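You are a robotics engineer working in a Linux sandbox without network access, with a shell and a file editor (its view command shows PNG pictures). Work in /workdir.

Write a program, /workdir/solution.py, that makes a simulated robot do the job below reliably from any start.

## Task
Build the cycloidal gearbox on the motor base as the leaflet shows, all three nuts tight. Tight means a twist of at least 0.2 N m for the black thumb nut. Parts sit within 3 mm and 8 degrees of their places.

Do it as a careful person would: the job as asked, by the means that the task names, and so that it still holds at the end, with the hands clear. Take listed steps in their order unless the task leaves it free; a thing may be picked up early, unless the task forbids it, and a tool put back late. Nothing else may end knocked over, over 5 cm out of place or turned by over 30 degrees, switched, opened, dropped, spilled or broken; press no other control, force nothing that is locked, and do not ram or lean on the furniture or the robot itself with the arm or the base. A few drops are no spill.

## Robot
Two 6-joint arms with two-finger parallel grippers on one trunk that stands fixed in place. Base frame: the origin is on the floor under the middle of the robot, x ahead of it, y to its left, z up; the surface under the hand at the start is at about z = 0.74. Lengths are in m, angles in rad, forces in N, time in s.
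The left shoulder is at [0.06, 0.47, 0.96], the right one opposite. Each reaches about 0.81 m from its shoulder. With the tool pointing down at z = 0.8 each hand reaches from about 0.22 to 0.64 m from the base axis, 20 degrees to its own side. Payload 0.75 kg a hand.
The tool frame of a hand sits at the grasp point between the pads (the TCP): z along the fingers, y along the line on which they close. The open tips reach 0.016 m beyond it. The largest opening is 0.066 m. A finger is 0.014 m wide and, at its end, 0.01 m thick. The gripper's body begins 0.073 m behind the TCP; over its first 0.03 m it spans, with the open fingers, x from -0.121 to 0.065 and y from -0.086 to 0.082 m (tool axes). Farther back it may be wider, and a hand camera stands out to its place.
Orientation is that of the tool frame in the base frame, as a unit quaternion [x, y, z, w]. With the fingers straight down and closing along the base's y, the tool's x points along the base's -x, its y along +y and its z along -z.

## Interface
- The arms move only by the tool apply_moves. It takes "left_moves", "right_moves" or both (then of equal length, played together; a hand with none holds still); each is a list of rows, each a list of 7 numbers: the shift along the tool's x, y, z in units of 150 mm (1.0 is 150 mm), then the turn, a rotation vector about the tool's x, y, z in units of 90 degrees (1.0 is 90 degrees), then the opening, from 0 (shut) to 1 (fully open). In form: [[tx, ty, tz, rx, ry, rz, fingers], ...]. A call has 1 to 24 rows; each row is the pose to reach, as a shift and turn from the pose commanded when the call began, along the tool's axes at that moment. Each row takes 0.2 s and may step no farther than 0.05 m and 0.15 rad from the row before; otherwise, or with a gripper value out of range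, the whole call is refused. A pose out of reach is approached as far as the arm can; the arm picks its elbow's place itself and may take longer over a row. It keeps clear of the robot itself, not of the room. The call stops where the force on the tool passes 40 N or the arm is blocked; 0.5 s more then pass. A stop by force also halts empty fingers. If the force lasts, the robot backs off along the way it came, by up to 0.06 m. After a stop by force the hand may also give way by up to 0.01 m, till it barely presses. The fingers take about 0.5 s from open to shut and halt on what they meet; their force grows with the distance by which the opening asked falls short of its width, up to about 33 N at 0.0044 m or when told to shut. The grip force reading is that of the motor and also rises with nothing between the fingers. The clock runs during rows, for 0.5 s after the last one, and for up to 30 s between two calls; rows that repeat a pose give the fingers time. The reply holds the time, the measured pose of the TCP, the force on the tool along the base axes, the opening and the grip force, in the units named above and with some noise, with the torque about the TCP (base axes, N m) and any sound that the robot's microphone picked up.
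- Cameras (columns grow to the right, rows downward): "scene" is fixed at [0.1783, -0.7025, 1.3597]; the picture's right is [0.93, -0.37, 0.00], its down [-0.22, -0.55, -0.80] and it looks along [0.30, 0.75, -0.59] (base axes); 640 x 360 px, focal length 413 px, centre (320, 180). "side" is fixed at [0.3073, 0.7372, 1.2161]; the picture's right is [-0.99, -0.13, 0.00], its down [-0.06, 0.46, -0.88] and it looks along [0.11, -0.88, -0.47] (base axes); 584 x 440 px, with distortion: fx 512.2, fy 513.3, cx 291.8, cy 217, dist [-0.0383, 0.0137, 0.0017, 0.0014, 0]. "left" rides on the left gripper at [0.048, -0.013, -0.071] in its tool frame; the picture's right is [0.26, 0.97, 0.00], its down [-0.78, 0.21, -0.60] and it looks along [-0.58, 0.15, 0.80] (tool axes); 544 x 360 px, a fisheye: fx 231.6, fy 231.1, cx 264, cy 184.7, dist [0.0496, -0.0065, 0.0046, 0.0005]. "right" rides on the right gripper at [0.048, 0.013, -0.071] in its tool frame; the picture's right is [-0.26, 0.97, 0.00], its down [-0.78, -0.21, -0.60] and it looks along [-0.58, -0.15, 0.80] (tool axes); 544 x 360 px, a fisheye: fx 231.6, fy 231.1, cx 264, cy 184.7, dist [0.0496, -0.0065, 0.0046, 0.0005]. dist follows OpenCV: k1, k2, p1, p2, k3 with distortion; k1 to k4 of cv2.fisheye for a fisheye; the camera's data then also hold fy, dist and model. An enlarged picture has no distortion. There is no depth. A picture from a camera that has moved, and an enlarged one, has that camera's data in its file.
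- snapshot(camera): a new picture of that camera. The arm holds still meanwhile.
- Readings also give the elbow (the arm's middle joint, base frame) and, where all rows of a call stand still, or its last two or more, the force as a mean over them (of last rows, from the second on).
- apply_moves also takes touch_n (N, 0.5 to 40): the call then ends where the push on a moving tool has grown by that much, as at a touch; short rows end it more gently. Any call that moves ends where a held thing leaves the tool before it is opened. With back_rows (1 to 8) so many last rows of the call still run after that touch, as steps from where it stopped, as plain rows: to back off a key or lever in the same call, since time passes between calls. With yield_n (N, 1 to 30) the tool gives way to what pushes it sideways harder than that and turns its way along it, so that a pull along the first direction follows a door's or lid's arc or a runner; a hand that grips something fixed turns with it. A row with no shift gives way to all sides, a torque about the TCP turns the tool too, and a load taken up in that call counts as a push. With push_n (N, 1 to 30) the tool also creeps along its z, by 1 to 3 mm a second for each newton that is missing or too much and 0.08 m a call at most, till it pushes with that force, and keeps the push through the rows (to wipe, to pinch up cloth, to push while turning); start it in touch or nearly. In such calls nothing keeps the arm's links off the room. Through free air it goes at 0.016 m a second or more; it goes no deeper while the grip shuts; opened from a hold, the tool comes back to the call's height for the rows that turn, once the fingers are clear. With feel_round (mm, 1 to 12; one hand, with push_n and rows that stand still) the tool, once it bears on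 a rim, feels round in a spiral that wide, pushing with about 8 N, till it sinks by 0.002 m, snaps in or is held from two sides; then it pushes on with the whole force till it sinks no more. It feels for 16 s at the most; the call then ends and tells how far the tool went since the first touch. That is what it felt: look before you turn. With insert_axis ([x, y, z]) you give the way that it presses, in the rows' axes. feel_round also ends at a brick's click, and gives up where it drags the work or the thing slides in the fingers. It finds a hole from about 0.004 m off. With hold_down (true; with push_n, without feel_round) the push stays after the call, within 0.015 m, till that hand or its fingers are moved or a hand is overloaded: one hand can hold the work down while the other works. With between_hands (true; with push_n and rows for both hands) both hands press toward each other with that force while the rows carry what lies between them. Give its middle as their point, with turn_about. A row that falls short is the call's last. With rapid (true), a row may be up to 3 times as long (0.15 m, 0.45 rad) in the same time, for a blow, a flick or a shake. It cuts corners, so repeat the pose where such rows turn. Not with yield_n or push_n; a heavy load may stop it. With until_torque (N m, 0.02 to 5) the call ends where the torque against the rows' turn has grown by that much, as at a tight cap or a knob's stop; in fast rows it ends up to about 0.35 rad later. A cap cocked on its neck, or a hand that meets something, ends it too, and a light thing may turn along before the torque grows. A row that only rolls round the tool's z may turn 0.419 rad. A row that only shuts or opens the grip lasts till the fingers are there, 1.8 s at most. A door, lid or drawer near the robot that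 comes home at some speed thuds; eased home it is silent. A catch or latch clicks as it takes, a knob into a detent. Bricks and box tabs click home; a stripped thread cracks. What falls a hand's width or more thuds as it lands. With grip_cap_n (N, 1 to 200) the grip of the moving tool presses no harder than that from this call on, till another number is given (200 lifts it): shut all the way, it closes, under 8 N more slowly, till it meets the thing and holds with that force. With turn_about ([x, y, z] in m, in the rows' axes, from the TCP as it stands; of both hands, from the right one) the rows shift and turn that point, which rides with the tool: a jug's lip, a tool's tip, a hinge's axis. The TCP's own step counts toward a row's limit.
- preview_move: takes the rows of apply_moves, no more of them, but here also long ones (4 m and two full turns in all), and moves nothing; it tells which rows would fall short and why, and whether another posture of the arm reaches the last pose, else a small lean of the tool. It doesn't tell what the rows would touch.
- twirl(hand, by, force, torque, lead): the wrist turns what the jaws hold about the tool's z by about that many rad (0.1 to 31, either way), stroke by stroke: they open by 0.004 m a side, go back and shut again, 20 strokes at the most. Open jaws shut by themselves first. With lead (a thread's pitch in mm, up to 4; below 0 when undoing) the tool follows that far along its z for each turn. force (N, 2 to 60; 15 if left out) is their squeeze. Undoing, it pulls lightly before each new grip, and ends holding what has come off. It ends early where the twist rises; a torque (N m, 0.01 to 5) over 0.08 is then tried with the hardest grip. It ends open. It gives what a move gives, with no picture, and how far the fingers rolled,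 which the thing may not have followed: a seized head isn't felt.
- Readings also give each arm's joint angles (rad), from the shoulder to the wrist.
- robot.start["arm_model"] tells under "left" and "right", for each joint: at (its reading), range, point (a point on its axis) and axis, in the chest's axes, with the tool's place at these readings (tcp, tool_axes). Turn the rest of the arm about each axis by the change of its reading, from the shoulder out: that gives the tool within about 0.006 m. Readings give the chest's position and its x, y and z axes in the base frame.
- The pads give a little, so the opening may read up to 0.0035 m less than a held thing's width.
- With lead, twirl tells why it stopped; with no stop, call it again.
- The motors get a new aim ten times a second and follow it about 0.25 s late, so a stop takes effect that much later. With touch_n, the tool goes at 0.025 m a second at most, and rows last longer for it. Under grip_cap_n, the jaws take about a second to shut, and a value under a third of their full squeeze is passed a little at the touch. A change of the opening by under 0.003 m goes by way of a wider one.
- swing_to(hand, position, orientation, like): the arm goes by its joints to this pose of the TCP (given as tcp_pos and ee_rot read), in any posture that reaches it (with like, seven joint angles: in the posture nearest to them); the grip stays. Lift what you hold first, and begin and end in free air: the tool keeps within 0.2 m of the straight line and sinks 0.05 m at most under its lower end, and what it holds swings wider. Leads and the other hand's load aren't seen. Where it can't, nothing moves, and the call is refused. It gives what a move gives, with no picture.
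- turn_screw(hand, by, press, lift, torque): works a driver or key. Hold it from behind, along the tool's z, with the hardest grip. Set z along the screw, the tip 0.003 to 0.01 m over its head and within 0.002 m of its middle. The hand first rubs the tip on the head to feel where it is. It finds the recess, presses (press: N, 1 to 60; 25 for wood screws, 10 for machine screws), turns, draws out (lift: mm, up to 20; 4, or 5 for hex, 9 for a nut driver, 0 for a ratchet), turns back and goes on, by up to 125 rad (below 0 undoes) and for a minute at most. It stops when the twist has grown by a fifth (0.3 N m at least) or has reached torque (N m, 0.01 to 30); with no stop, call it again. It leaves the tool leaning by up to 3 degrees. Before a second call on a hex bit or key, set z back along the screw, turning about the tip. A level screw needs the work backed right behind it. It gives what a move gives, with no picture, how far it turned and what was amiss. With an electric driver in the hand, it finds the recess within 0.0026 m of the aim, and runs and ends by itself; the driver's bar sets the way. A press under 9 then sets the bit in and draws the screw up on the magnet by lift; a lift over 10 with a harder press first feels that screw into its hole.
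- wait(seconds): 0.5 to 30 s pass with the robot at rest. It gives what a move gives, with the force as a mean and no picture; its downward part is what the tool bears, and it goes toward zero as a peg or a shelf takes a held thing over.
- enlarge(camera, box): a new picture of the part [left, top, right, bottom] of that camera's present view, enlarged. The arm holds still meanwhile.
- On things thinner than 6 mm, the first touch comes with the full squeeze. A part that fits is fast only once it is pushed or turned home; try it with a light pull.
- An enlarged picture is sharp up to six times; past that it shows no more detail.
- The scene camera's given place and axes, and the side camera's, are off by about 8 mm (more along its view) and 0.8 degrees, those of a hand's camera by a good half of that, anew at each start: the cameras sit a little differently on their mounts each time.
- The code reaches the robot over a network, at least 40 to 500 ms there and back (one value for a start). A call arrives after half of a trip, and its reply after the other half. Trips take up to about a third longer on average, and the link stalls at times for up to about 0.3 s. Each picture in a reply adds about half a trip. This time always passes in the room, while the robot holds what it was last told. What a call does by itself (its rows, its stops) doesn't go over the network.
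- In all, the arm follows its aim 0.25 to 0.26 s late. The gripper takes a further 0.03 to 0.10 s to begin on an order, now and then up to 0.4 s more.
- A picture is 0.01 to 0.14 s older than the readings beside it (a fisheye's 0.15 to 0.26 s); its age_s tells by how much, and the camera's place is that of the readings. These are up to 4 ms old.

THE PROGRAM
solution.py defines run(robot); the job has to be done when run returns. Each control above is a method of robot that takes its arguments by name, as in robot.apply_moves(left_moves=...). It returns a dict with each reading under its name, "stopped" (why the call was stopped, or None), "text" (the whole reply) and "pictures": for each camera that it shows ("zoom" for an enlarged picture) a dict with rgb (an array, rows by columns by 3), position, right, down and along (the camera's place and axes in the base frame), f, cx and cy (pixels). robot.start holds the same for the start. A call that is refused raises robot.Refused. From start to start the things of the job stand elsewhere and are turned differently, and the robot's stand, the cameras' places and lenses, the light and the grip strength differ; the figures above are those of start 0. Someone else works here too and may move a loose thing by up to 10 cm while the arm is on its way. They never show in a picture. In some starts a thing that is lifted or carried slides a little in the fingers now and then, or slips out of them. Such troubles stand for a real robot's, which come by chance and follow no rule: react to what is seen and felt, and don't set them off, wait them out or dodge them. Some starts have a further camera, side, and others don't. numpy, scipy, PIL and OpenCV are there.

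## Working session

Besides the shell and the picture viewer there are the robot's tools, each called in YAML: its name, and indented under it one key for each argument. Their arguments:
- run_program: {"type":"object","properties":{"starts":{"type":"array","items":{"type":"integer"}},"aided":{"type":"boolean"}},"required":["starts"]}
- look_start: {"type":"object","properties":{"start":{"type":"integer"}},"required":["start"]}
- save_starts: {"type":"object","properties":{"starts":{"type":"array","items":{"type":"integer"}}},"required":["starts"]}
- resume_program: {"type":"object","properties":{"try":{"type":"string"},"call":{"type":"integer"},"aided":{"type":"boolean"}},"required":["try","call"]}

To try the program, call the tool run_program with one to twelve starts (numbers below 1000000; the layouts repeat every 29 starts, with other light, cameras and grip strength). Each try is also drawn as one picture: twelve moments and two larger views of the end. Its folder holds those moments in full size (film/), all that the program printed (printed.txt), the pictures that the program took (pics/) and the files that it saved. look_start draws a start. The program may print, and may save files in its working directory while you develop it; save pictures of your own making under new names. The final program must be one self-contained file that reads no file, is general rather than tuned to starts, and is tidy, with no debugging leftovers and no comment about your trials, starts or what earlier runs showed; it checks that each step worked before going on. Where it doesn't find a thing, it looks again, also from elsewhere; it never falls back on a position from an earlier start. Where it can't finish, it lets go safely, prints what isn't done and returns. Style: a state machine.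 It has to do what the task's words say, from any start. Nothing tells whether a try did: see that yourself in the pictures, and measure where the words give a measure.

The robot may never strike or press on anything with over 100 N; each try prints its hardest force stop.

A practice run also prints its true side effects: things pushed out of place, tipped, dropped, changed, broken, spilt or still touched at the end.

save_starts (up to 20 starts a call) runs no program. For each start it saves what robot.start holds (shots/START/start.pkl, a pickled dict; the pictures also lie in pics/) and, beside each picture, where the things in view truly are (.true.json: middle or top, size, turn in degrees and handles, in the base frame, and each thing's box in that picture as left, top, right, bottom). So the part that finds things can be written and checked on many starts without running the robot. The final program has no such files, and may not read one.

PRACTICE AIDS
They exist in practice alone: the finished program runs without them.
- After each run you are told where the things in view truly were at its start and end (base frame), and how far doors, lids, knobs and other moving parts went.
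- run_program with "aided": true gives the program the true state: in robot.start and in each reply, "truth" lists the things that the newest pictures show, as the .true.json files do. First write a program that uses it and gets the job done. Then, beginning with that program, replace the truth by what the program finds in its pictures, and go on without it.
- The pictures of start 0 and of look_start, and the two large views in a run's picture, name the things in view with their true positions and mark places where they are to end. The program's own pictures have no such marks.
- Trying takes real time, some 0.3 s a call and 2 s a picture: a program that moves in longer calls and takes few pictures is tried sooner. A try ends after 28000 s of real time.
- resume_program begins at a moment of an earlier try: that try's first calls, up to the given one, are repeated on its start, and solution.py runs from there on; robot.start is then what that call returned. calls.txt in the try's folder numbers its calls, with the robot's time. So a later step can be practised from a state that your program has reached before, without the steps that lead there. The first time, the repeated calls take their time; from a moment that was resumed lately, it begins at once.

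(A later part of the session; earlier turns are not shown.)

```bash
cd /workdir; cat src/f_plan.py; cat devlog.py z0.py
```

```text
# ---------------------------------------------------------------- room for the hand

class Room:
    """What stands at the station, as points, and the tool poses at which something has gone wrong."""

    def __init__(self, station, points, mishaps):
        self.origin, self.points, self.mishaps = np.r_[station[:2], TABLE], points, mishaps

    def doubt(self, tool):
        ways = [tool.minus(mishap) / [0.02, 0.02, 0.1, 0.3, 0.3, 0.3] for mishap in self.mishaps]
        return 0.8 * sum(np.exp(-way @ way) for way in ways)

    def free_places(self, radius):
        """Places on the table that leave room round a part, the handiest first."""
        places = self.origin + grid(0.24, 0.02)
        places = places[abs(places[:, 0] - self.origin[0] + 0.005) < 0.16 - radius / 2]
        gaps = np.array([length(self.points[:, :2] - place[:2]).min() for place in places]) - radius
        chosen = []
        for k in np.argsort(length(places[:, :2] - [0.33, 0]) - 5 * np.minimum(gaps, 0.04)):
            if gaps[k] > 0.015 and all(length(places[k] - other) > 0.07 for other in chosen):
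                chosen.append(places[k])
        return chosen


class Hand:
    """The hand's bulk at one opening."""

    def __init__(self, width):
        pieces = [*finger_hulls(width), *BODY]
        planes = [np.unique(ConvexHull(piece).equations.round(6), axis=0) for piece in pieces]
        self.firsts = np.cumsum([0] + [len(faces) for faces in planes[:-1]])
        self.planes, self.corners = np.concatenate(planes), np.concatenate(pieces)

    def crowding(self, room, tool):
        """A cost that rises steeply as the hand nears a thing, the table or the station's bounds."""
        points = tool.inverse()(room.points)
        near = points[(abs(points - [-0.02, 0, -0.11]) < [0.11, 0.09, 0.14]).all(1)]
        ahead, aside, up = (tool(self.corners) - room.origin).T
        heights = near @ self.planes[:, :3].T + self.planes[:, 3]
        things = np.maximum.reduceat(heights, self.firsts, 1).min(initial=min(up.min() + 0.004, 0.014))
        leaflet = (0.22 - ahead) * 0.87 + up * 0.5
        neighbours = np.maximum(0.35 - abs(aside), up - 0.22)
        bounds = min(leaflet.min(), neighbours.min())
        return np.exp(min(2 - things / 0.002, 9)) + np.exp(min(-1 - bounds / 0.015, 9))


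# ---------------------------------------------------------------- choosing grips

HEADINGS = np.arange(36) * np.pi / 18
TILTS = np.arange(-2, 11) / 10
OPEN_BY, RELEASE_BY = 0.012, 0.005
REGRIP_COST = 1.5


def grip_on(kind, heading, tilt, rise=0.0):
    """The tool's pose in the axes of the part that it grips."""
    axes = leaning(heading, tilt)
    return Pose(UP * (kind.grip_height + 0.003 * abs(tilt) + rise) - axes @ TIP * MM, axes)


def spun(steps):
    return Pose(R=rot_z(HEADINGS[steps]))


class Stance:
    """A part at one pose, with the cost of each grip on it by arm, tilt and heading.

    onward is what it costs to go on from here, for each turn that the part may be put down in."""

    def __init__(self, arms, room, kind, pose, is_seat=False):
        self.room, self.pose, self.is_seat = room, pose, is_seat
        self.hand = Hand(kind.grip_width + (RELEASE_BY if is_seat else OPEN_BY))
        grips = [[grip_on(kind, heading, tilt) for heading in HEADINGS] for tilt in TILTS]
        self.costs = np.array([[[self.cost(arm, grip) for grip in row] for row in grips] for arm in arms])
        self.onward = np.where(np.arange(len(HEADINGS)) * kind.symmetry % len(HEADINGS) == 0, 0, np.inf)

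    def cost(self, arm, grip):
        tool = self.pose @ grip
        strain = arm.strain(tool)
        if strain == np.inf:
            return strain
        slant = np.arccos(np.clip(-tool.R[2, 2], -1, 1))
        poor_view = 2 * slant ** 2 + 4 * max(0, tool.R[2, 0]) + 25 * self.is_seat * max(0, slant - 0.4) ** 2
        return (strain + 0.3 * arm.strain(tool.shifted(UP * 0.07)) + poor_view
                + self.hand.crowding(self.room, tool) + self.room.doubt(tool))

    def turned(self, steps):
        """The costs for the part turned by so many heading steps."""
        return np.roll(self.costs, -steps, -1)

    def prospects(self):
        """For each grip, the least cost of putting the part here and going on."""
        return np.min([self.turned(steps) + cost for steps, cost in enumerate(self.onward)], 0)


class Route:
    """Where a part may be carried: to its seat, or where that is awkward to a stop on the table for a new grip."""

    def __init__(self, arms, room, kind, seat):
        self.arms, self.room, self.kind = arms, room, kind
        self.seat = Stance(arms, room, kind, seat, is_seat=True)
        self.ends, self.has_stops = [self.seat], False

    def add_stops(self):
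        for place in [] if self.has_stops else self.room.free_places(self.kind.radius)[:6]:
            stop, prospects = Stance(self.arms, self.room, self.kind, Pose(place)), self.seat.prospects()
            stop.onward = [REGRIP_COST + min((stop.turned(k) + prospects).min(), 99) for k in range(len(HEADINGS))]
            self.ends.append(stop)
        self.has_stops = True

    def avoid_seat(self, source):
        """Leaves only places on the table: the stops, and as a last resort the one that the part came from."""
        self.add_stops()
        source.onward += 10
        self.ends = [end for end in [*self.ends, source] if end.pose.p[2] < TABLE + PLATE / 2]

    def choose_grip(self, start, arm_there=None):
        """The arm and the grip to take the part with. An arm that is there already rather stays as it is."""
        if arm_there:
            axes = start.pose.R.T @ arm_there.tool.R
            start.costs += [[[0.1 * length(turn_of(leaning(heading, tilt) @ axes.T)) if arm is arm_there else 0.5
                              for heading in HEADINGS] for tilt in TILTS] for arm in self.arms]
        if (start.costs + self.seat.prospects()).min() > 3:
            self.add_stops()
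        ways = [(start.costs + end.turned(steps) + cost, end, steps) for end in self.ends for steps, cost in enumerate(end.onward)]
        costs, end, steps = min(ways, key=lambda way: way[0].min(), default=(np.array(np.inf), None, 0))
        if costs.min() == np.inf:
            raise Trouble("the %s is out of reach" % self.kind.name)
        which, row, column = np.unravel_index(costs.argmin(), costs.shape)
        arm, first = self.arms[which], np.array([HEADINGS[column], TILTS[row], 0.0])

        def total(x):
            grip = grip_on(self.kind, *x)
            return min(start.cost(arm, grip) + end.cost(arm, spun(steps) @ grip) + 200 * x[2], 1e5)

        highest = self.kind.height - self.kind.grip_height - 0.007
        best = minimize(total, first, method="Nelder-Mead", bounds=[(None, None), (None, None), (0, highest)],
                        options={"initial_simplex": first + np.r_[[[0, 0, 0]], np.diag([0.08, 0.05, highest / 2])], "maxfev": 80})
        if best.fun > 60:
            raise Trouble("there is no room to grip the %s" % self.kind.name)
        return arm, grip_on(self.kind, *best.x)

    def choose_goal(self, arm, grip):
        """For the grip as it turned out: the stance to go to, and the part's turn there."""
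        for _ in range(2):
            ways = [(end.cost(arm, spun(steps) @ grip) + cost, end, spun(steps))
                    for end in self.ends for steps, cost in enumerate(end.onward) if cost < np.inf]
            cost, end, spin = min(ways, key=lambda way: way[0], default=(np.inf, None, None))
            if cost < 5:
                break
            self.add_stops()
        if cost > 200:
            raise Trouble("there is no place to put the %s" % self.kind.name)
        return end, spin


class Spanner:
    """The arm, and its most upright poses, to swing so far either way about a nut that will be tight at a point."""

    def __init__(self, arms, home, swing):
        self.home, ways = home, []
        for self.arm, self.tilt in itertools.product(arms, np.arange(0, 0.95, 0.02)):
            poses = [self.hovering(), *(self.tightening(angle).shifted(UP * 0.01) for angle in (-swing, swing))]
            ways.append((sum(map(self.arm.strain, poses)) + 20 * self.tilt ** 2, self.arm, self.tilt))
        cost, self.arm, self.tilt = min(ways, key=lambda way: way[0])
        if cost == np.inf:
            raise Trouble("a stud is out of reach")

    def pose(self, angle, grip_height, tip_height):
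        """The tool's axis crosses the nut's at one height over its foot, and the fingertips are at another."""
        axes = leaning(self.arm.heading(self.home) - angle, self.tilt)
        beyond = (grip_height - tip_height) / np.cos(self.tilt)
        return Pose(self.home + UP * grip_height + axes[:, 2] * (beyond - TIP[2] * MM), axes)

    def spinning(self):
        """For rolling the wrist, with the open fingers clear of the cover all round."""
        return self.pose(0, 0.0135, 0.0075 + 0.007 * self.tilt)

    def spinning_ends(self):
        """How high over its seat the nut gets too low for the fingers of a leaning hand to hold it all round."""
        return max(0.0, 0.02 * self.tilt - 0.0047)

    def tightening(self, angle):
        """For a firm grip, turned clockwise about the nut's own axis."""
        return self.pose(angle, 0.0105, 0.004 + 0.005 * self.tilt)

    def hovering(self):
        return self.pose(0, 0.0135, 0.0085).shifted(UP * 0.025)

# ---- development only
import pickle as _pickle, time as _time, traceback as _tb, os as _os
np.set_printoptions(suppress=True,precision=4,linewidth=200)
class Logged:
    def __init__(s,robot):
        s.r=robot; s.start=robot.start; s.Refused=robot.Refused; s.log=[('start',{},s.strip(robot.start),0)]; s.notes=[]; s.t0=_time.time(); s.truth={}; s.see(robot.start)
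    def see(s,r):
        t=r.get('truth') or []
        if isinstance(t,dict): t=t.get('things',[])
        s.last_truth=t or getattr(s,'last_truth',[])
    def strip(s,r):
        r=dict(r)
        if r.get('pictures'): r['pictures']={k:{a:b for a,b in p.items() if a!='rgb'} for k,p in r['pictures'].items()}
        return r
    def __getattr__(s,name):
        if name.startswith('__'): raise AttributeError(name)
        def f(**k):
            try: r=getattr(s.r,name)(**k)
            except s.Refused as e:
                s.log.append((name,k,{'refused':str(e)},_time.time()-s.t0)); raise
            s.see(r); s.log.append((name,k,s.strip(r),_time.time()-s.t0)); return r
        return f
    def n(s): return len(s.log)-1
    def keep(s,**k): s.notes.append(dict(n=s.n(),**k))
    def save(s): open('log.pkl','wb').write(_dumps((s.log,s.notes)))
    def checkpoint(s,job,name=None): open('ck_%s.pkl'%(name or s.n()),'wb').write(_dumps(job)); s.save()
class _P(_pickle.Pickler):
    def persistent_id(s,o):
        if isinstance(o,Logged): return ('robot',)
        if isinstance(o,Kind): return ('g',o.name.upper())
        if isinstance(o,type) and globals().get(o.__name__) is o and o.__module__==Pose.__module__: return ('g',o.__name__)
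def _dumps(x):
    import io; b=io.BytesIO(); _P(b,2).dump(x); return b.getvalue()
def _loads(path,robot=None,G=None):
    class U(_pickle.Unpickler):
        def persistent_load(s,i): return robot if i[0]=='robot' else (G or globals()).get(i[1],Job)
    return U(open(path,'rb')).load()
LOGGED=None; _LINES=[]; _print=print; _VERBOSE=True
def say(*a,end=' '): _LINES.append(' '.join(str(x) for x in a)+end)
def _mm(v): return '('+','.join('%.1f'%x for x in np.atleast_1d(v)*1e3)+')'
def print(*a,**k):
    if LOGGED: say('\n***',*a); _print(LOGGED.n(),*a,**k)
    else: _print(*a,**k)
def run(robot):
    global LOGGED
    LOGGED=r=Logged(robot)
    try: main(r)
    except Exception: print(_tb.format_exc()[-1500:])
    finally: r.save(); print('calls',r.n(),'real %.0f s'%(_time.time()-r.t0)); open('trace.txt','w').write(''.join(_LINES))
def _wrap(owner,name,after=None,before=None):
    old=getattr(owner,name) if owner else globals()[name]
    def new(*a,**k):
        if LOGGED and before: before(*a,**k)
        out=old(*a,**k)
        if LOGGED and after: after(out,*a,**k)
        return out
    new.__name__=name
    setattr(owner,name,new) if owner else globals().__setitem__(name,new)
_wrap(Arm,'photograph',lambda v,s,*a:setattr(v,'call',s.robot.n()))
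def _note(tag,v,shape,pose,score,solids=()): LOGGED.keep(tag=tag,call=v.call,view=(v.pose,v.q,v.width,v.turn,cv2.imencode('.png',v.covered)[1]),items=[(shape,pose)],score=score,solids=solids)
_wrap(Job,'learn',before=lambda s,v,f,l:say(l[0]+'%.2f/%d'%(f.score,f.count)))
_wrap(None,'fit_resting',lambda f,v,t,reach,so:(say('look %.2f'%f.score,_mm(f.pose.minus(t.pose)[[0,1,2,5]])),_note('look',v,t.kind,f.pose,f.score,so)))
_wrap(None,'fit_gripped',lambda f,v,k,tool,held,so:(say('hand %.2f'%f.score,_mm((tool.inverse()@f.pose).minus(held)[[0,1,2,4,5]])),_note('hand',v,k,f.pose,f.score,so)))
_wrap(None,'fit_seated',lambda f,v,k,seat,so:(say('seated %.2f'%f.score,_mm(f.pose.minus(seat)[[0,1,2,5]])),_note('seated',v,k,f.pose,f.score,so)))
def _gearbox(f,v,sh,g,so): _note('base',v,None,f.pose,f.score); say('base %.2f/%d'%(f.score,f.count),_mm(f.pose.minus(g)[[0,1,2,5]]))
_wrap(None,'fit_gearbox',_gearbox)
_wrap(Job,"sight",lambda out,s,**k:s.held and say('off',_mm((out.inverse()@s.arm.tool@s.held).minus(s.goal))))
_wrap(Arm,'go',lambda m,s,*a:say('go',_mm(m[:3])))
_wrap(Arm,'set_width',lambda m,s,*a:say('w%.1f'%(s.width*1e3)))
_wrap(Arm,'twist',lambda m,s:say('T%.0f'%(m*100)))
_wrap(Route,'choose_grip',lambda o,s,st,*a:say('plan',o[0].name,'tilt %.2f cost %.1f'%(np.arccos(-o[1].R[2,2]),st.cost(*o))))
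_wrap(Route,'choose_goal',lambda o,s,arm,g:say('seat' if o[0].is_seat else 'stop','%.1f'%o[0].cost(arm,o[1]@g)))
def _state(name):
    def before(s):
        if name in ('choose','screw','recover'):
            keep=s.route,s.view; s.route,s.view=(None if name=='choose' else s.route),None; LOGGED.checkpoint(s); s.route,s.view=keep; open('trace.txt','w').write(''.join(_LINES))
        say('\n%s%d t%.0f %s'%('' if name=='choose' else '  ',LOGGED.n(),_time.time()-LOGGED.t0,name))
        if name=='approach': say(s.thing.kind.name,s.thing.pose.p[:2].round(3))
    _wrap(Job,name,(lambda o,s:say([(t.kind.name[:2],*t.pose.p[:2].round(3).tolist()) for t in s.loose])) if name=='take_stock' else None,before)
for _n in 'prepare survey take_stock choose approach take bring set_down insert inspect revisit screw tighten recover put_aside give_up finish'.split(): _state(_n)
def resumed(r,path):
    j=_loads(path,r)
    for a in j.arms: a.read({**r.start,'stopped':None})
    return j
def main(r):
    Job(r).run()
```

```bash
cd /workdir; head -c 29000 src/g_job.py
```

```text
# ---------------------------------------------------------------- the job

# Camera places for the left arm, mirrored for the right: to find the base, and from the base to learn the arm's errors.
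FIRST_EYES = np.array([[0.2, 0.05, 1.1], [0.26, 0.16, 1.12], [0.24, -0.06, 1.08]])
ROUND_EYES = np.array([[-0.21, 0.19, 0.27], [-0.03, 0.3, 0.27], [0.11, 0.2, 0.26], [-0.13, -0.03, 0.2], [-0.06, 0.13, 0.17]])
# From the middle of the station, with the hand's heading and tilt: to look over the table.
TABLE_EYES = [([-0.11, 0.1, 0.28], 0.0, -0.12), ([0.03, 0.13, 0.28], 0.3, -0.05),
              ([0.08, 0.33, 0.28], -1.4, 0.0), ([-0.04, 0.33, 0.28], -1.7, 0.0)]
SURE, LIKELY = 0.6, 0.42
SETBACKS_PER_PART = 8
# The opening round a nut and the angles of the strokes: to run it down, and to tighten it.
SPINNING_WIDTH, LONG_STROKE = 0.036, 5.35
TIGHTENING_WIDTH, SHORT_STROKE = 0.044, 1.4
MOST_STROKES = 45
# The readings of the twist in a short stroke, and in N m those of a nut that bears on the cover or is tight.
READINGS, BEARING, TIGHT = 11, 0.15, 0.22


class Job:
    """The state machine. Each state is a method that returns the next one."""

    def __init__(self, robot):
        self.robot = robot
        self.arms = [Arm(robot, name) for name in ("right", "left")]
        self.steps = leaflet_steps()
        self.gearbox = base_shape()
        self.base = self.view = self.seen = self.station = self.clutter = None
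        self.views, self.loose, self.built, self.refuted, self.mishaps, self.twists = [], [], [], [], [], []
        self.thing = self.seat = self.route = self.grip = self.held = self.goal = self.height = None
        self.unchecked = False
        self.setbacks = self.surveys = self.sunk = self.strokes = 0

    def run(self, state=None):
        state = state or self.prepare
        while state:
            try:
                state = state()
            except (Trouble, self.robot.Refused) as trouble:
                print("Setback:", trouble)
                self.setbacks += 1
                state = self.recover if self.setbacks <= SETBACKS_PER_PART else self.give_up

    # States: getting to know the station.

    def prepare(self):
        """Learns where the base is and how each arm errs."""
        for arm in self.arms:
            self.arm = arm
            arm.swing(arm.rest_pose())
            arm.parked = True
        for arm in self.arms:
            self.use(arm)
            self.calibrate_arm(arm)
            self.overlook(arm, self.base.p)
        self.station = self.base.p
        return self.take_stock

    def survey(self):
        """Finds the base again and looks over the table anew, each time from a little elsewhere."""
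        self.surveys += 1
        self.views = []
        for arm in sorted(self.arms, key=lambda other: other is not self.arm):
            self.use(arm)
            arm.opening = 1.0
            for eye in ROUND_EYES[[0, 2]]:
                arm.travel(arm.gaze(self.base.p + eye * [1, arm.side, 1], self.base.p))
                self.views.append((arm, arm.photograph()))
                if len(self.views) == 1:
                    self.relocate_base(self.views[0][1])
            self.overlook(arm, self.station + np.r_[polar(0.025, 2.4 * self.surveys), 0])
        return self.take_stock

    def take_stock(self):
        """Finds the parts that are still needed in the wide views."""
        top = TableTop([arm.register(view) for arm, view in self.views], self.station, placed(BASE_DRUMS, self.base))
        self.views, self.clutter = [], top.clutter()
        known = self.loose
        self.loose = [thing for thing in known if thing.pose.p[2] > TABLE + PLATE / 2]
        for kind in KINDS:
            wanted = sum(seat.kind is kind for step in self.steps for seat in step) - len(self.things(kind))
            if wanted > 0:
                on_table = [thing for thing in known if thing not in self.loose]
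                self.loose += top.find(kind, wanted, self.room().points, on_table, self.refuted, 0.9 - 0.03 * self.setbacks)
        if self.unchecked and len(self.things(self.seat.kind)) < len(self.steps[0]):
            return self.revisit
        self.unchecked = False
        return self.choose

    # States: fetching a part.

    def choose(self):
        """Pairs the parts of the leaflet's next step with their seats, and takes the easiest pair."""
        if not self.steps:
            return self.finish
        seats = self.steps[0]
        kind = seats[0].kind
        things = self.things(kind)
        if not things:
            raise Trouble("no %s is found" % kind.name)
        starts = [self.stance(thing) for thing in things]
        routes = [Route(self.arms, self.room(), kind, self.base @ seat.pose) for seat in seats]
        costs = np.array([[min((start.costs + route.seat.prospects()).min(), 6) + 0.01 * min(start.costs.min(), 99)
                           for route in routes] for start in starts])
        row, column = min(zip(*linear_sum_assignment(costs)), key=lambda pair: costs[pair])
        self.thing, self.seat, self.route = things[row], seats[column], routes[column]
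        try:
            arm, self.grip = self.route.choose_grip(starts[row])
        except Trouble:
            self.loose.remove(self.thing)
            raise
        self.use(arm)
        return self.approach

    def approach(self):
        """Looks at the part from just above. What that shows may call for another grip, and so another look."""
        for _ in range(3):
            self.arm.opening = (self.thing.kind.grip_width + OPEN_BY) / SPAN
            self.arm.travel(self.over_thing(max(0.02, 0.062 - self.thing.kind.height)))
            self.examine(0.015)
            arm, self.grip = self.route.choose_grip(self.stance(self.thing), self.arm)
            if arm is self.arm and length(self.over_thing(0).minus(arm.tool)[3:]) < 0.2:
                return self.take
            self.use(arm)
        raise Trouble("the %s looks different from each side" % self.thing.kind.name)

    def take(self):
        arm, thing = self.arm, self.thing
        arm.go((self.over_thing(0.007), 0.05))
        self.examine(0.005)
        arm.descend(self.over_thing(0.005), thing.pose @ self.grip, 0.02)
        arm.set_width(0)
        self.loose.remove(thing)
        self.held = arm.tool.inverse() @ thing.pose
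        arm.lift(0.04)
        return self.bring

    def bring(self):
        """Sees how the part lies in the fingers, and carries it to where that grip serves best."""
        self.check_hold()
        stance, spin = self.route.choose_goal(self.arm, self.held.inverse())
        if not stance.is_seat:
            self.goal = stance.pose @ spin
            self.arm.travel(self.holding(self.goal, 0.06))
            return self.set_down
        self.goal = self.seat.pose @ spin
        self.arm.travel(self.holding(self.base @ self.goal, max(0.066, self.seat.entry + 0.015) - self.goal.p[2]))
        return self.insert

    def set_down(self):
        """Stands the part on the table, to be gripped anew."""
        self.check_hold()
        if self.touch_down(self.goal) > 0.007:
            raise Trouble("the %s does not reach the table" % self.thing.kind.name)
        self.loose.append(Thing(self.thing.kind, self.goal))
        self.let_go()
        return self.choose

    # States: building a part in.

    def insert(self):
        """Lines the part up with its seat by sight, and lowers it."""
        arm, height = self.arm, self.seat.entry - self.goal.p[2]
        arm.go((self.holding(self.sight(with_hold=True) @ self.goal, height + 0.007), 0.025))
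        self.lower(self.sight() @ self.goal, height + 0.003)
        held, seat = self.held, self.sight(with_hold=True) @ self.goal
        short = max((seat.inverse() @ arm.tool @ way).p[2] for way in (held, self.held))
        if short > self.seat.drop:
            raise Trouble("the %s stops %.0f mm short of its seat" % (self.thing.kind.name, short / MM))
        self.unchecked, self.sunk, self.strokes, self.twists = True, 0, 0, []
        self.let_go()
        return self.inspect

    def inspect(self):
        fit = self.measure()
        if self.height > self.goal.p[2] + 0.7 * self.seat.drop:
            self.loose.append(Thing(self.seat.kind, fit.pose))
            self.unchecked = False
            raise Trouble("the %s does not stay down on its seat" % self.seat.kind.name)
        return self.screw if self.seat.kind is NUT else self.complete

    def revisit(self):
        """Looks at a seat from another side, after a setback with its part."""
        stance = Stance(self.arms, self.room(), self.seat.kind, self.base @ self.goal, is_seat=True)
        costs = stance.costs + 0.5 * np.cos(HEADINGS - 2.1 * self.setbacks)
        which, row, column = np.unravel_index(costs.argmin(), costs.shape)
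        self.use(self.arms[which])
        self.arm.opening = (self.seat.kind.grip_width + 2 * OPEN_BY) / SPAN
        self.arm.travel((stance.pose @ grip_on(self.seat.kind, HEADINGS[column], TILTS[row])).shifted(UP * 0.06))
        return self.inspect

    def screw(self):
        """Runs the nut down toward the cover with long strokes of the wrist and a light grip."""
        spanner = self.approach_nut(SPINNING_WIDTH, 0)
        arm, before, sink = self.arm, self.height, LONG_STROKE / (2 * np.pi) * NUT_PITCH
        count = int((self.thread_left() - spanner.spinning_ends()) / sink)
        if count < 1:
            return self.tighten
        arm.descend(spanner.spinning().shifted(UP * 0.02), spanner.spinning(), 0.03)
        arm.steady()
        wound = spanner.spinning() @ Pose(R=rot_z(-LONG_STROKE / 2))
        for stroke in range(count):
            arm.roll(-LONG_STROKE * (1 if stroke else 0.5))
            if length(arm.tool.p - wound.p) > 0.0025:
                arm.settle(wound)
                arm.steady()
            self.grip_nut(14)
            self.sunk += sink
            arm.roll(LONG_STROKE)
            arm.set_width(SPINNING_WIDTH)
        arm.roll(-LONG_STROKE / 2)
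        arm.lift(0.025)
        self.measure()
        if before - self.height < 0.3 * count * sink - 0.0003:
            raise Trouble("the nut does not run down its stud")
        return self.screw if self.thread_left() - spanner.spinning_ends() > sink else self.tighten

    def tighten(self):
        """Turns the nut a short stroke with the hardest grip, until the twist has stood high for a while."""
        spanner = self.approach_nut(TIGHTENING_WIDTH, SHORT_STROKE / 2)
        arm, sink, highest = self.arm, SHORT_STROKE / (2 * np.pi) * NUT_PITCH, max(self.twists, default=0)
        strain = np.clip(np.subtract(self.twists, BEARING), 0, 0.08).sum()
        if strain > 2 and highest >= TIGHT and self.height < NUT_HOME + 0.0015:
            print("A nut is tight, at a twist of %.2f N m." % highest)
            return self.complete
        self.strokes += 1
        if self.strokes > MOST_STROKES:
            raise Trouble("the nut does not get tight")
        stages = 1 if self.thread_left() > 1.5 * sink and highest < BEARING else READINGS
        angles = np.linspace(-0.5, 0.5, stages + 1) * SHORT_STROKE
        arm.descend(spanner.tightening(angles[0]).shifted(UP * 0.02), spanner.tightening(angles[0]), 0.1)
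        arm.steady()
        self.grip_nut(200)
        self.sunk += sink
        for start, end in zip(angles, angles[1:]):
            rows = (4 if max(self.twists, default=0) > BEARING else 1) * READINGS // stages
            arm.sweep([spanner.tightening(angle) for angle in np.linspace(start, end, rows + 1)])
            self.twists.append(arm.twist())
        arm.set_width(TIGHTENING_WIDTH)
        arm.go((spanner.tightening(end).shifted(UP * 0.02), 0.05), (spanner.hovering(), 0.1))
        return self.tighten

    def complete(self):
        pose = self.goal.shifted(UP * (NUT_HOME - self.goal.p[2])) if self.seat.kind is NUT else self.goal
        self.built.append(Thing(self.seat.kind, pose))
        self.gearbox.include(self.seat.kind.shape, pose)
        self.steps[0].remove(self.seat)
        self.steps = [step for step in self.steps if step]
        self.setbacks, self.unchecked, self.mishaps = 0, False, []
        return self.choose

    # States: setbacks and the end.

    def recover(self):
        """Gets the hand clear and picks the job up where it stands."""
        self.mishaps.append(self.arm.tool)
        self.twists = []
        self.back_off()
        if self.station is None:
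            return self.prepare
        if self.held:
            return self.bring if self.setbacks % 3 else self.put_aside
        return self.revisit if self.unchecked and self.setbacks % 3 else self.survey

    def put_aside(self):
        """Puts what the hand holds down on a free place, by feel."""
        if self.held:
            self.route.avoid_seat(self.stance(self.thing))
            stance, spin = self.route.choose_goal(self.arm, self.held.inverse())
            self.arm.travel(self.holding(stance.pose @ spin, 0.06))
            self.touch_down(stance.pose @ spin)
            self.let_go()
        return self.survey

    def give_up(self):
        for action in (self.back_off, self.put_aside, self.back_off, *(arm.park for arm in self.arms)):
            try:
                action()
            except (Trouble, self.robot.Refused) as trouble:
                print("While stopping:", trouble)
        print("Not done:", ", ".join("%d x %s" % (len(step), step[0].kind.name) for step in self.steps) or "clearing the hands")

    def finish(self):
        for arm in self.arms:
            self.arm = arm
            arm.park()
        print("The gearbox is built and its three nuts are tight.")

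    # Looking.

    def calibrate_arm(self, arm):
        """Finds the base and sights it, and the fingers, from all round."""
        mirror = np.array([1, arm.side, 1])
        for eye in FIRST_EYES:
            arm.travel(arm.gaze(eye * mirror, self.base.p if self.base else [0.45, -0.03, 0.8], 0.15), 1.0)
            if not arm.sighted("fingers"):
                self.learn(*find_fingers(arm), "fingers")
            self.views.append((arm, arm.photograph()))
            ring = find_ring(self.views[-1][1])
            view = arm.photograph((ring.p, 0.075))
            self.learn(view, fit_base(view, ring), "base")
            if arm.sighted("base"):
                break
        else:
            raise Trouble("the motor base is not found")
        for eye in ROUND_EYES:
            arm.travel(arm.gaze(self.base.p + eye * mirror, self.base.p))
            if arm.sighted("fingers") < 2:
                self.learn(*find_fingers(arm), "fingers")
            self.views.append((arm, arm.photograph()))
            view = arm.photograph((self.base.p, 0.085))
            self.learn(view, fit_roughly_known(view, BASE, [self.base], 0.04), "base")
        if arm.sighted("base") < 4 or not arm.sighted("fingers"):
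            raise Trouble("the %s camera does not see well enough" % arm.name)

    def learn(self, view, fit, landmark):
        if fit.score > SURE and fit.count > (200 if landmark == "base" else 60):
            self.arm.note(view, fit, landmark)
            if landmark == "base":
                self.base = calibrate(self.arms, self.base or fit.pose)
            else:
                calibrate([self.arm], self.base or Pose())

    def overlook(self, arm, middle):
        for eye, heading, tilt in TABLE_EYES:
            arm.travel(arm.eye_at(middle + np.multiply(eye, [1, arm.side, 1]), leaning(heading * arm.side, tilt)))
            self.views.append((arm, arm.photograph()))

    def relocate_base(self, wide_view):
        fit = fit_roughly_known(self.arm.photograph((self.base.p, 0.085)), self.gearbox, [self.base], 0.012)
        if fit.score < SURE:
            guess = scan(self.gearbox, [wide_view], [self.base], grid(0.13, 0.004), 0.003)[0]
            turns = [guess @ Pose(R=rot_z(angle)) for angle in np.arange(0, 2 * np.pi, 0.06)]
            moved = fit_roughly_known(self.arm.photograph((guess.p, 0.085)), self.gearbox, turns, 0.009)
            fit = moved if moved.score > fit.score + 0.05 else fit
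        if fit.score < LIKELY:
            raise Trouble("the motor base is not found")
        self.base = standing(fit.pose.p, fit.pose.yaw)

    def examine(self, reach):
        thing = self.thing
        fit = fit_resting(self.arm.photograph(thing.ball(reach)), thing, reach, placed(self.gearbox.solids, self.base))
        if fit.score < 0.4 + thing.kind.clarity / 2:
            self.loose.remove(thing)
            self.refuted.append(Thing(thing.kind, thing.pose))
            raise Trouble("the %s is not where it was seen" % thing.kind.name)
        thing.pose = Pose(fit.pose.p, rot_z(fit.pose.yaw))

    def check_hold(self, view=None):
        """Makes sure that the part is still in the fingers, and measures how it lies there."""
        arm, kind = self.arm, self.thing.kind
        if not arm.grips(kind.grip_width):
            raise Trouble("the %s is not in the fingers" % kind.name)
        view = view or arm.photograph(Thing(kind, arm.tool @ self.held).ball(0.01))
        if kind.radius < kind.grip_width / 2 + MM:
            view = arm.between_fingers(view)
        fit = fit_gripped(view, kind, arm.tool, self.held, placed(self.gearbox.solids, self.base))
        if fit.score < LIKELY:
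            raise Trouble("the %s is not seen in the fingers" % kind.name)
        self.held = arm.tool.inverse() @ fit.pose

    def sight(self, with_hold=False):
        """Takes one picture of the gearbox and of what the hand holds. Returns the base's pose in it."""
        arm, balls, solids = self.arm, [(self.base.p + UP * 0.01, 0.062)], []
        if self.held:
            balls.append(Thing(self.thing.kind, arm.tool @ self.held).ball(0.0))
        self.view = arm.photograph(*balls)
        if with_hold:
            self.check_hold(self.view)
        if self.held:
            solids = placed(self.thing.kind.shape.solids + np.array([0, 0, 0.0015, 0, 0]), arm.tool @ self.held)
        fit = fit_gearbox(self.view, self.gearbox, self.base, solids)
        if fit.score < LIKELY:
            raise Trouble("the base is not where it was seen")
        self.base = standing(fit.pose.p, fit.pose.yaw)
        return fit.pose

    def measure(self):
        """Fits the part on its seat, and so finds its height over the base."""
        self.seen = self.sight()
        fit = fit_seated(self.view, self.seat.kind, self.seen @ self.goal, placed(self.gearbox.solids, self.seen))
        if fit.score < LIKELY:
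            raise Trouble("the %s is not seen on its seat" % self.seat.kind.name)
        self.height = self.seen.inverse()(fit.pose.p)[2]
        return fit

    # Helpers.

    def things(self, kind):
        return [thing for thing in self.loose if thing.kind is kind]

    def room(self, without=None):
        on_base = np.concatenate([rings(BASE_DRUMS), *(thing.points() for thing in self.built)])
        loose = [thing.points() for thing in self.loose if thing is not without]
        return Room(self.station, np.concatenate([self.base(on_base), self.clutter, *loose]), self.mishaps)

    def stance(self, thing):
        return Stance(self.arms, self.room(without=thing), thing.kind, thing.pose)

    def use(self, arm):
        """Only one arm is over the table at a time."""
        if arm is not self.arm:
            self.arm.park()
        self.arm = arm

    def over_thing(self, clearance):
        """The gripping pose, raised till the fingertips are so far over the part."""
        tool = self.thing.pose @ self.grip
        return tool.shifted(UP * (self.thing.points()[:, 2].max() + clearance - tool(TIP * MM)[2]))

    def holding(self, pose, height):
        """The tool's pose that holds the part so far over a pose."""
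        return pose @ Pose(UP * height) @ self.held.inverse()

    def lower(self, pose, height):
        """Lowers the part from a height to a little under its seat, in short stages as long as it follows.

        Where it sticks on the way, a small circle eases it in."""
        circle = np.c_[np.r_[polar(0.0025, np.arange(10) * np.pi / 4), [[0, 0]]], np.zeros(11)]
        self.arm.go((self.holding(pose, height), 0.01))
        for stage in np.linspace(height, -0.003, int((height + 0.003) / 0.0055) + 2)[1:]:
            miss = self.arm.go((self.holding(pose, stage), 0.015))[2]
            if min(miss, stage + miss) > 0.003:
                miss = self.arm.go(*((self.holding(pose.shifted(shift), stage), 0.01) for shift in circle))[2]
            if miss > 0.005:
                return

    def touch_down(self, pose):
        """Lowers the part till it meets something. Returns at what height over the pose that was."""
        self.arm.go((self.holding(pose, 0.016), 0.05))
        for stage in np.arange(0.008, -0.01, -0.004):
            miss = self.arm.go((self.holding(pose, stage), 0.015))[2]
            if miss > 0.003:
                break
        return stage + miss

    def let_go(self):
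        kind, self.held = self.thing.kind, None
        self.arm.set_width(kind.grip_width + RELEASE_BY)
        self.arm.lift(kind.height - kind.grip_height + 0.025)

    def approach_nut(self, width, swing):
        """Goes over the nut on its stud and measures it. Returns the way to turn it."""
        home = [*self.goal.p[:2], NUT_HOME]
        spanner = Spanner(self.arms, self.base(home), swing)
        self.use(spanner.arm)
        self.arm.opening = width / SPAN
        self.arm.travel(spanner.hovering())
        self.measure()
        spanner.home = self.seen(home)
        return spanner

    def thread_left(self):
        """How far the nut has yet to sink: by the strokes made, unless it is seen to stand clearly higher."""
        return max(self.goal.p[2] - self.sunk, self.height - 0.0005) - NUT_HOME

    def grip_nut(self, force):
        self.arm.set_width(0, force)
        if not self.arm.grips(NUT.grip_width):
            raise Trouble("the fingers do not close on the nut")

    def back_off(self):
        """Lets go of anything but a part that is being carried, and raises the hand."""
        arm = self.arm
        arm.read(self.robot.wait(seconds=0.5))
        if self.held and not arm.grips(self.thing.kind.grip_width):
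            self.held = None
        if not self.held and arm.opening == 0:
            arm.set_width(arm.width + 0.008)
        arm.withdraw()


def run(robot):
    Job(robot).run()
```

```bash
cd /workdir; tail -c +29001 src/g_job.py
```

```text
(no output)
```

```bash
cd /workdir; cat show.py; for r in 3 17 43 48; do echo == $r; cat runs/041_start$r/printed.txt; done; ls runs/041_start17 | head -50
```

```text
import sys,re
# show.py run lo hi [width]
w=int(sys.argv[4]) if len(sys.argv)>4 else 330
on=False
for l in open('runs/'+sys.argv[1]+'/trace.txt'):
    m=re.match(r'\s*(\d+) t\d+ ',l)
    if m: on=int(sys.argv[2])<=int(m.group(1))<=int(sys.argv[3])
    if on: print(re.sub(r' t\d+ ',' ',l.rstrip(),count=1)[:w])
== 3
510 Setback: stopped in row 4 (right hand): the held thing left the tool; the commanded pose is now the measured one
648 A nut is tight, at a twist of 0.27 N m.
844 A nut is tight, at a twist of 0.30 N m.
889 Setback: the fingers of the right hand do not get round the part
1091 A nut is tight, at a twist of 0.31 N m.
1093 The gearbox is built and its three nuts are tight.
1093 calls 1093 real 3944 s
== 17
228 Setback: no roller is found
265 Setback: the roller is not where it was seen
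551 A nut is tight, at a twist of 0.37 N m.
688 A nut is tight, at a twist of 0.34 N m.
917 A nut is tight, at a twist of 0.34 N m.
919 The gearbox is built and its three nuts are tight.
919 calls 919 real 3305 s
== 43
301 Setback: no flange is found
505 A nut is tight, at a twist of 0.44 N m.
621 A nut is tight, at a twist of 0.41 N m.
872 A nut is tight, at a twist of 0.41 N m.
874 The gearbox is built and its three nuts are tight.
874 calls 874 real 2865 s
== 48
56 Setback: the left arm does not arrive
413 Setback: the disc stops 5 mm short of its seat
639 A nut is tight, at a twist of 0.38 N m.
755 A nut is tight, at a twist of 0.39 N m.
963 A nut is tight, at a twist of 0.42 N m.
965 The gearbox is built and its three nuts are tight.
965 calls 965 real 3001 s
calls.txt
ck_115.pkl
ck_138.pkl
ck_161.pkl
ck_184.pkl
ck_205.pkl
ck_228.pkl
ck_260.pkl
ck_265.pkl
ck_297.pkl
ck_321.pkl
ck_349.pkl
ck_373.pkl
ck_400.pkl
ck_422.pkl
ck_551.pkl
ck_574.pkl
ck_62.pkl
ck_688.pkl
ck_712.pkl
ck_917.pkl
ck_94.pkl
film
film.png
log.pkl
pics
printed.txt
solution.py
trace.txt
```

```bash
cd /workdir; python3 show.py 041_start17 30 300 260
```

```text
  62 take_stock [('co', 0.54, -0.258), ('di', 0.39, 0.157), ('fl', 0.526, 0.008), ('ca', 0.47, -0.113), ('nu', 0.307, -0.136), ('nu', 0.395, -0.216), ('nu', 0.319, -0.24), ('ro', 0.564, -0.061), ('ro', 0.465, 0.145), ('ro', 0.528, 0.074), ('ro', 0.3, -0.037), 
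62 choose plan right tilt 0.04 cost 0.1
  64 approach cam [ 0.47  -0.113] look 0.88 (1.4,-0.4,1.2,3089.4) plan right tilt 0.00 cost 0.1 look 0.85 (-0.3,-0.4,0.2,-0.2) plan right tilt 0.00 cost 0.1
  70 take go (0.1,-0.4,-0.2) look 0.88 (-0.2,0.1,-0.5,3.3) go (-1.7,-1.4,-2.0) go (-0.1,1.2,0.3) w16.5 go (-0.8,-1.1,-3.3)
  76 bring hand 0.88 (-0.4,1.3,0.3,0.6,17.9) seat 0.6
  79 insert hand 0.83 (-0.2,0.0,0.2,-0.7,1.6) base 0.79/481 (-0.1,-0.3,0.3,2.8) off (-0.8,0.3,58.8,-4.5,7.6,-3.9) go (0.3,0.6,-0.7) base 0.78/414 (-0.2,-0.1,0.0,-2.1) off (0.5,0.7,37.6,-3.5,-0.6,6.1) go (-0.2,0.2,-2.5) go (0.2,0.2,-1.1) go (0.5,0.6,0.1) go (0.
  93 inspect base 0.77/426 (-0.1,-0.2,-0.5,0.2) seated 0.79 (-0.0,0.5,0.7,-1.6)
94 choose plan right tilt 0.00 cost 0.0
  94 approach roller [ 0.3   -0.037] look 0.80 (0.9,-1.5,-0.0,-0.0) plan right tilt 0.00 cost 0.0
  97 take go (0.4,0.1,0.2) look 0.84 (-0.1,-0.3,-0.1,-0.0) go (0.7,0.2,0.7) w8.4 go (-0.7,-2.5,-1.6)
  102 bring hand 0.86 (-0.0,0.0,-0.2,-1.4,0.0) seat 0.0
  104 insert hand 0.85 (-0.1,-0.0,0.7,7.8,0.0) base 0.75/396 (-0.1,1.1,0.4,1.8) off (0.2,-1.6,74.4,-5.6,5.1,-1.8) go (0.4,0.0,0.2) base 0.73/324 (-0.1,-0.2,0.1,2.7) off (0.5,0.4,17.5,2.9,1.4,-2.1) go (0.1,-0.3,-1.1) go (0.3,-0.3,-0.1) go (-0.6,0.2,0.2) go (-0.
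  114 inspect base 0.76/433 (-0.2,-0.1,-0.1,-3.0) seated 0.78 (-0.2,0.0,0.2,-0.0)
115 choose plan left tilt 0.09 cost 0.0
  117 approach roller [0.374 0.091] look 0.81 (0.3,1.3,-0.6,0.0) plan left tilt 0.09 cost 0.0
  120 take go (1.6,-0.8,0.1) look 0.80 (-0.4,-0.0,-0.2,0.0) go (-1.0,0.8,-1.1) w8.3 go (-0.4,-0.6,-2.0)
  125 bring hand 0.86 (0.2,-0.4,0.0,5.1,0.1) seat 0.1
  127 insert hand 0.81 (0.1,0.0,-0.3,-8.4,0.2) base 0.76/805 (-0.0,0.3,-0.4,-4.3) off (0.3,-0.5,75.9,1.9,-8.6,4.3) go (0.2,-1.0,0.0) base 0.78/308 (0.4,0.1,-0.4,-0.2) off (-0.1,-1.0,16.9,-0.1,-5.5,4.4) go (-1.0,0.1,-2.6) go (-0.6,0.2,-0.4) go (-0.3,0.6,-1.5) g
  137 inspect base 0.78/440 (-0.4,0.0,-0.3,1.2) seated 0.77 (-0.1,-0.2,0.5,-0.0)
138 choose plan right tilt 0.00 cost 0.0
  140 approach roller [0.288 0.013] look 0.82 (-0.3,-1.2,-0.3,0.0) plan right tilt 0.01 cost 0.0
  143 take go (-0.7,-0.2,0.8) look 0.87 (0.1,-0.2,-0.2,-0.0) go (0.1,0.3,-0.0) w8.6 go (0.3,-1.7,-0.7)
  148 bring hand 0.88 (0.2,0.1,0.1,4.2,0.0) seat 0.1
  150 insert hand 0.85 (-0.1,0.0,0.2,2.6,0.0) base 0.78/681 (0.2,-0.4,-0.0,2.7) off (-0.4,0.2,75.4,9.7,4.4,0.7) go (-0.9,-0.3,-0.6) base 0.73/304 (-0.2,0.1,0.2,2.1) off (-0.7,-0.3,16.2,-0.7,1.2,2.1) go (-0.5,-0.4,-0.5) go (-0.3,-0.3,-0.2) go (-0.0,0.0,-0.1) go
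  160 inspect base 0.76/430 (0.2,-0.1,-0.0,-1.9) seated 0.69 (0.0,0.0,-0.6,-0.0)
161 choose plan left tilt 0.03 cost 0.0
  163 approach roller [0.465 0.145] look 0.78 (0.7,-0.3,-0.9,0.0) plan left tilt 0.03 cost 0.0
  166 take go (-0.2,-0.5,0.7) look 0.79 (-0.3,0.2,-0.1,0.0) go (0.0,-0.8,-0.0) w8.8 go (0.1,-0.1,-2.7)
  171 bring hand 0.86 (-0.2,-0.6,0.2,-0.0,0.1) seat 0.1
  173 insert hand 0.80 (-0.3,-0.0,0.7,6.2,-0.0) base 0.76/1001 (0.0,0.4,-0.4,1.6) off (0.5,-2.0,76.7,7.4,1.8,-3.6) go (-0.5,-0.8,-0.6) base 0.73/475 (-0.1,0.2,-0.3,-3.0) off (-0.8,-0.8,16.3,3.3,6.9,1.1) go (-0.2,-0.7,-0.5) go (0.6,-0.3,-0.7) go (0.1,0.1,-1.0) 
  183 inspect base 0.75/684 (-0.3,0.1,-0.1,2.7) seated 0.72 (0.1,-0.1,0.2,0.0)
184 choose plan left tilt 0.20 cost 0.1
  184 approach roller [0.528 0.074] look 0.76 (2.3,0.7,-0.0,0.0) plan left tilt 0.20 cost 0.1
  186 take go (-2.3,1.4,-5.3) look 0.83 (-0.4,0.3,-0.3,0.0) go (1.3,-0.3,-0.9) w8.9 go (-0.9,0.6,-3.9)
  191 bring hand 0.82 (-0.2,0.6,0.3,6.5,-1.4) seat 0.2
  193 insert hand 0.84 (0.3,0.0,-0.9,-16.2,0.7) base 0.70/1250 (0.6,-0.8,0.7,-0.7) off (-0.4,0.7,75.5,2.2,-20.5,-0.6) go (-0.5,-0.8,-0.2) base 0.69/1013 (-0.2,0.7,-0.1,-0.5) off (-0.3,-1.5,17.5,-1.3,-2.2,1.4) go (-0.9,-0.7,-1.2) go (-0.5,-0.9,1.1) go (0.2,-0.2
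  204 inspect base 0.69/1082 (-0.4,0.0,0.4,0.5) seated 0.75 (0.1,-0.1,-0.0,-0.0)
205 choose plan right tilt 0.36 cost 0.4
  207 approach roller [ 0.564 -0.061] look 0.80 (0.2,-0.3,0.2,-0.0) plan right tilt 0.36 cost 0.4
  210 take go (-1.1,0.7,-1.0) look 0.85 (-0.2,-0.0,0.2,0.0) go (-0.6,-0.7,-1.8) w8.5 go (-1.6,-1.4,-4.7)
  215 bring hand 0.88 (0.2,-0.0,0.2,5.2,0.7) seat 0.5
  217 insert hand 0.83 (-0.3,0.0,0.8,7.4,0.4) base 0.73/958 (0.0,-0.4,1.0,-2.0) off (0.1,0.9,73.4,-2.7,5.0,1.9) go (-0.4,0.3,-0.3) base 0.69/943 (-0.3,-0.5,0.8,-0.5) off (-0.4,0.7,16.9,1.3,4.6,2.3) go (-1.0,0.2,-0.7) go (-0.5,0.3,-0.2) go (0.3,0.2,1.4) go (0.4
  227 inspect base 0.70/999 (0.2,0.1,0.4,2.3) seated 0.78 (0.0,0.1,-0.2,-0.0)
228 choose
*** Setback: no roller is found
  228 recover
  231 survey
  260 take_stock [('co', 0.54, -0.258), ('di', 0.389, 0.159), ('fl', 0.528, 0.008), ('nu', 0.396, -0.216), ('nu', 0.308, -0.136), ('nu', 0.318, -0.242), ('ro', 0.198, 0.013)]
260 choose plan right tilt 0.24 cost 0.5
  262 approach roller [0.198 0.013] look 0.46 (-10.1,10.6,-0.4,-0.0)
*** Setback: the roller is not where it was seen
  265 recover
  268 survey
  297 take_stock [('co', 0.54, -0.257), ('di', 0.39, 0.157), ('fl', 0.527, 0.008), ('nu', 0.396, -0.216), ('nu', 0.308, -0.136), ('nu', 0.32, -0.241), ('ro', 0.285, 0.294)]
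297 choose plan left tilt 0.29 cost 2.7
  297 approach roller [0.285 0.294] look 0.81 (-1.4,0.7,-0.3,-0.0) plan left tilt 0.29 cost 2.9
  300 take go (1.0,-1.6,1.8) look 0.80 (-0.2,0.4,-0.5,-0.0) go (2.1,-2.2,2.0) go (1.3,-1.8,1.4) go (1.5,-2.3,0.6) w8.5 go (-1.9,1.1,-1.1)
```

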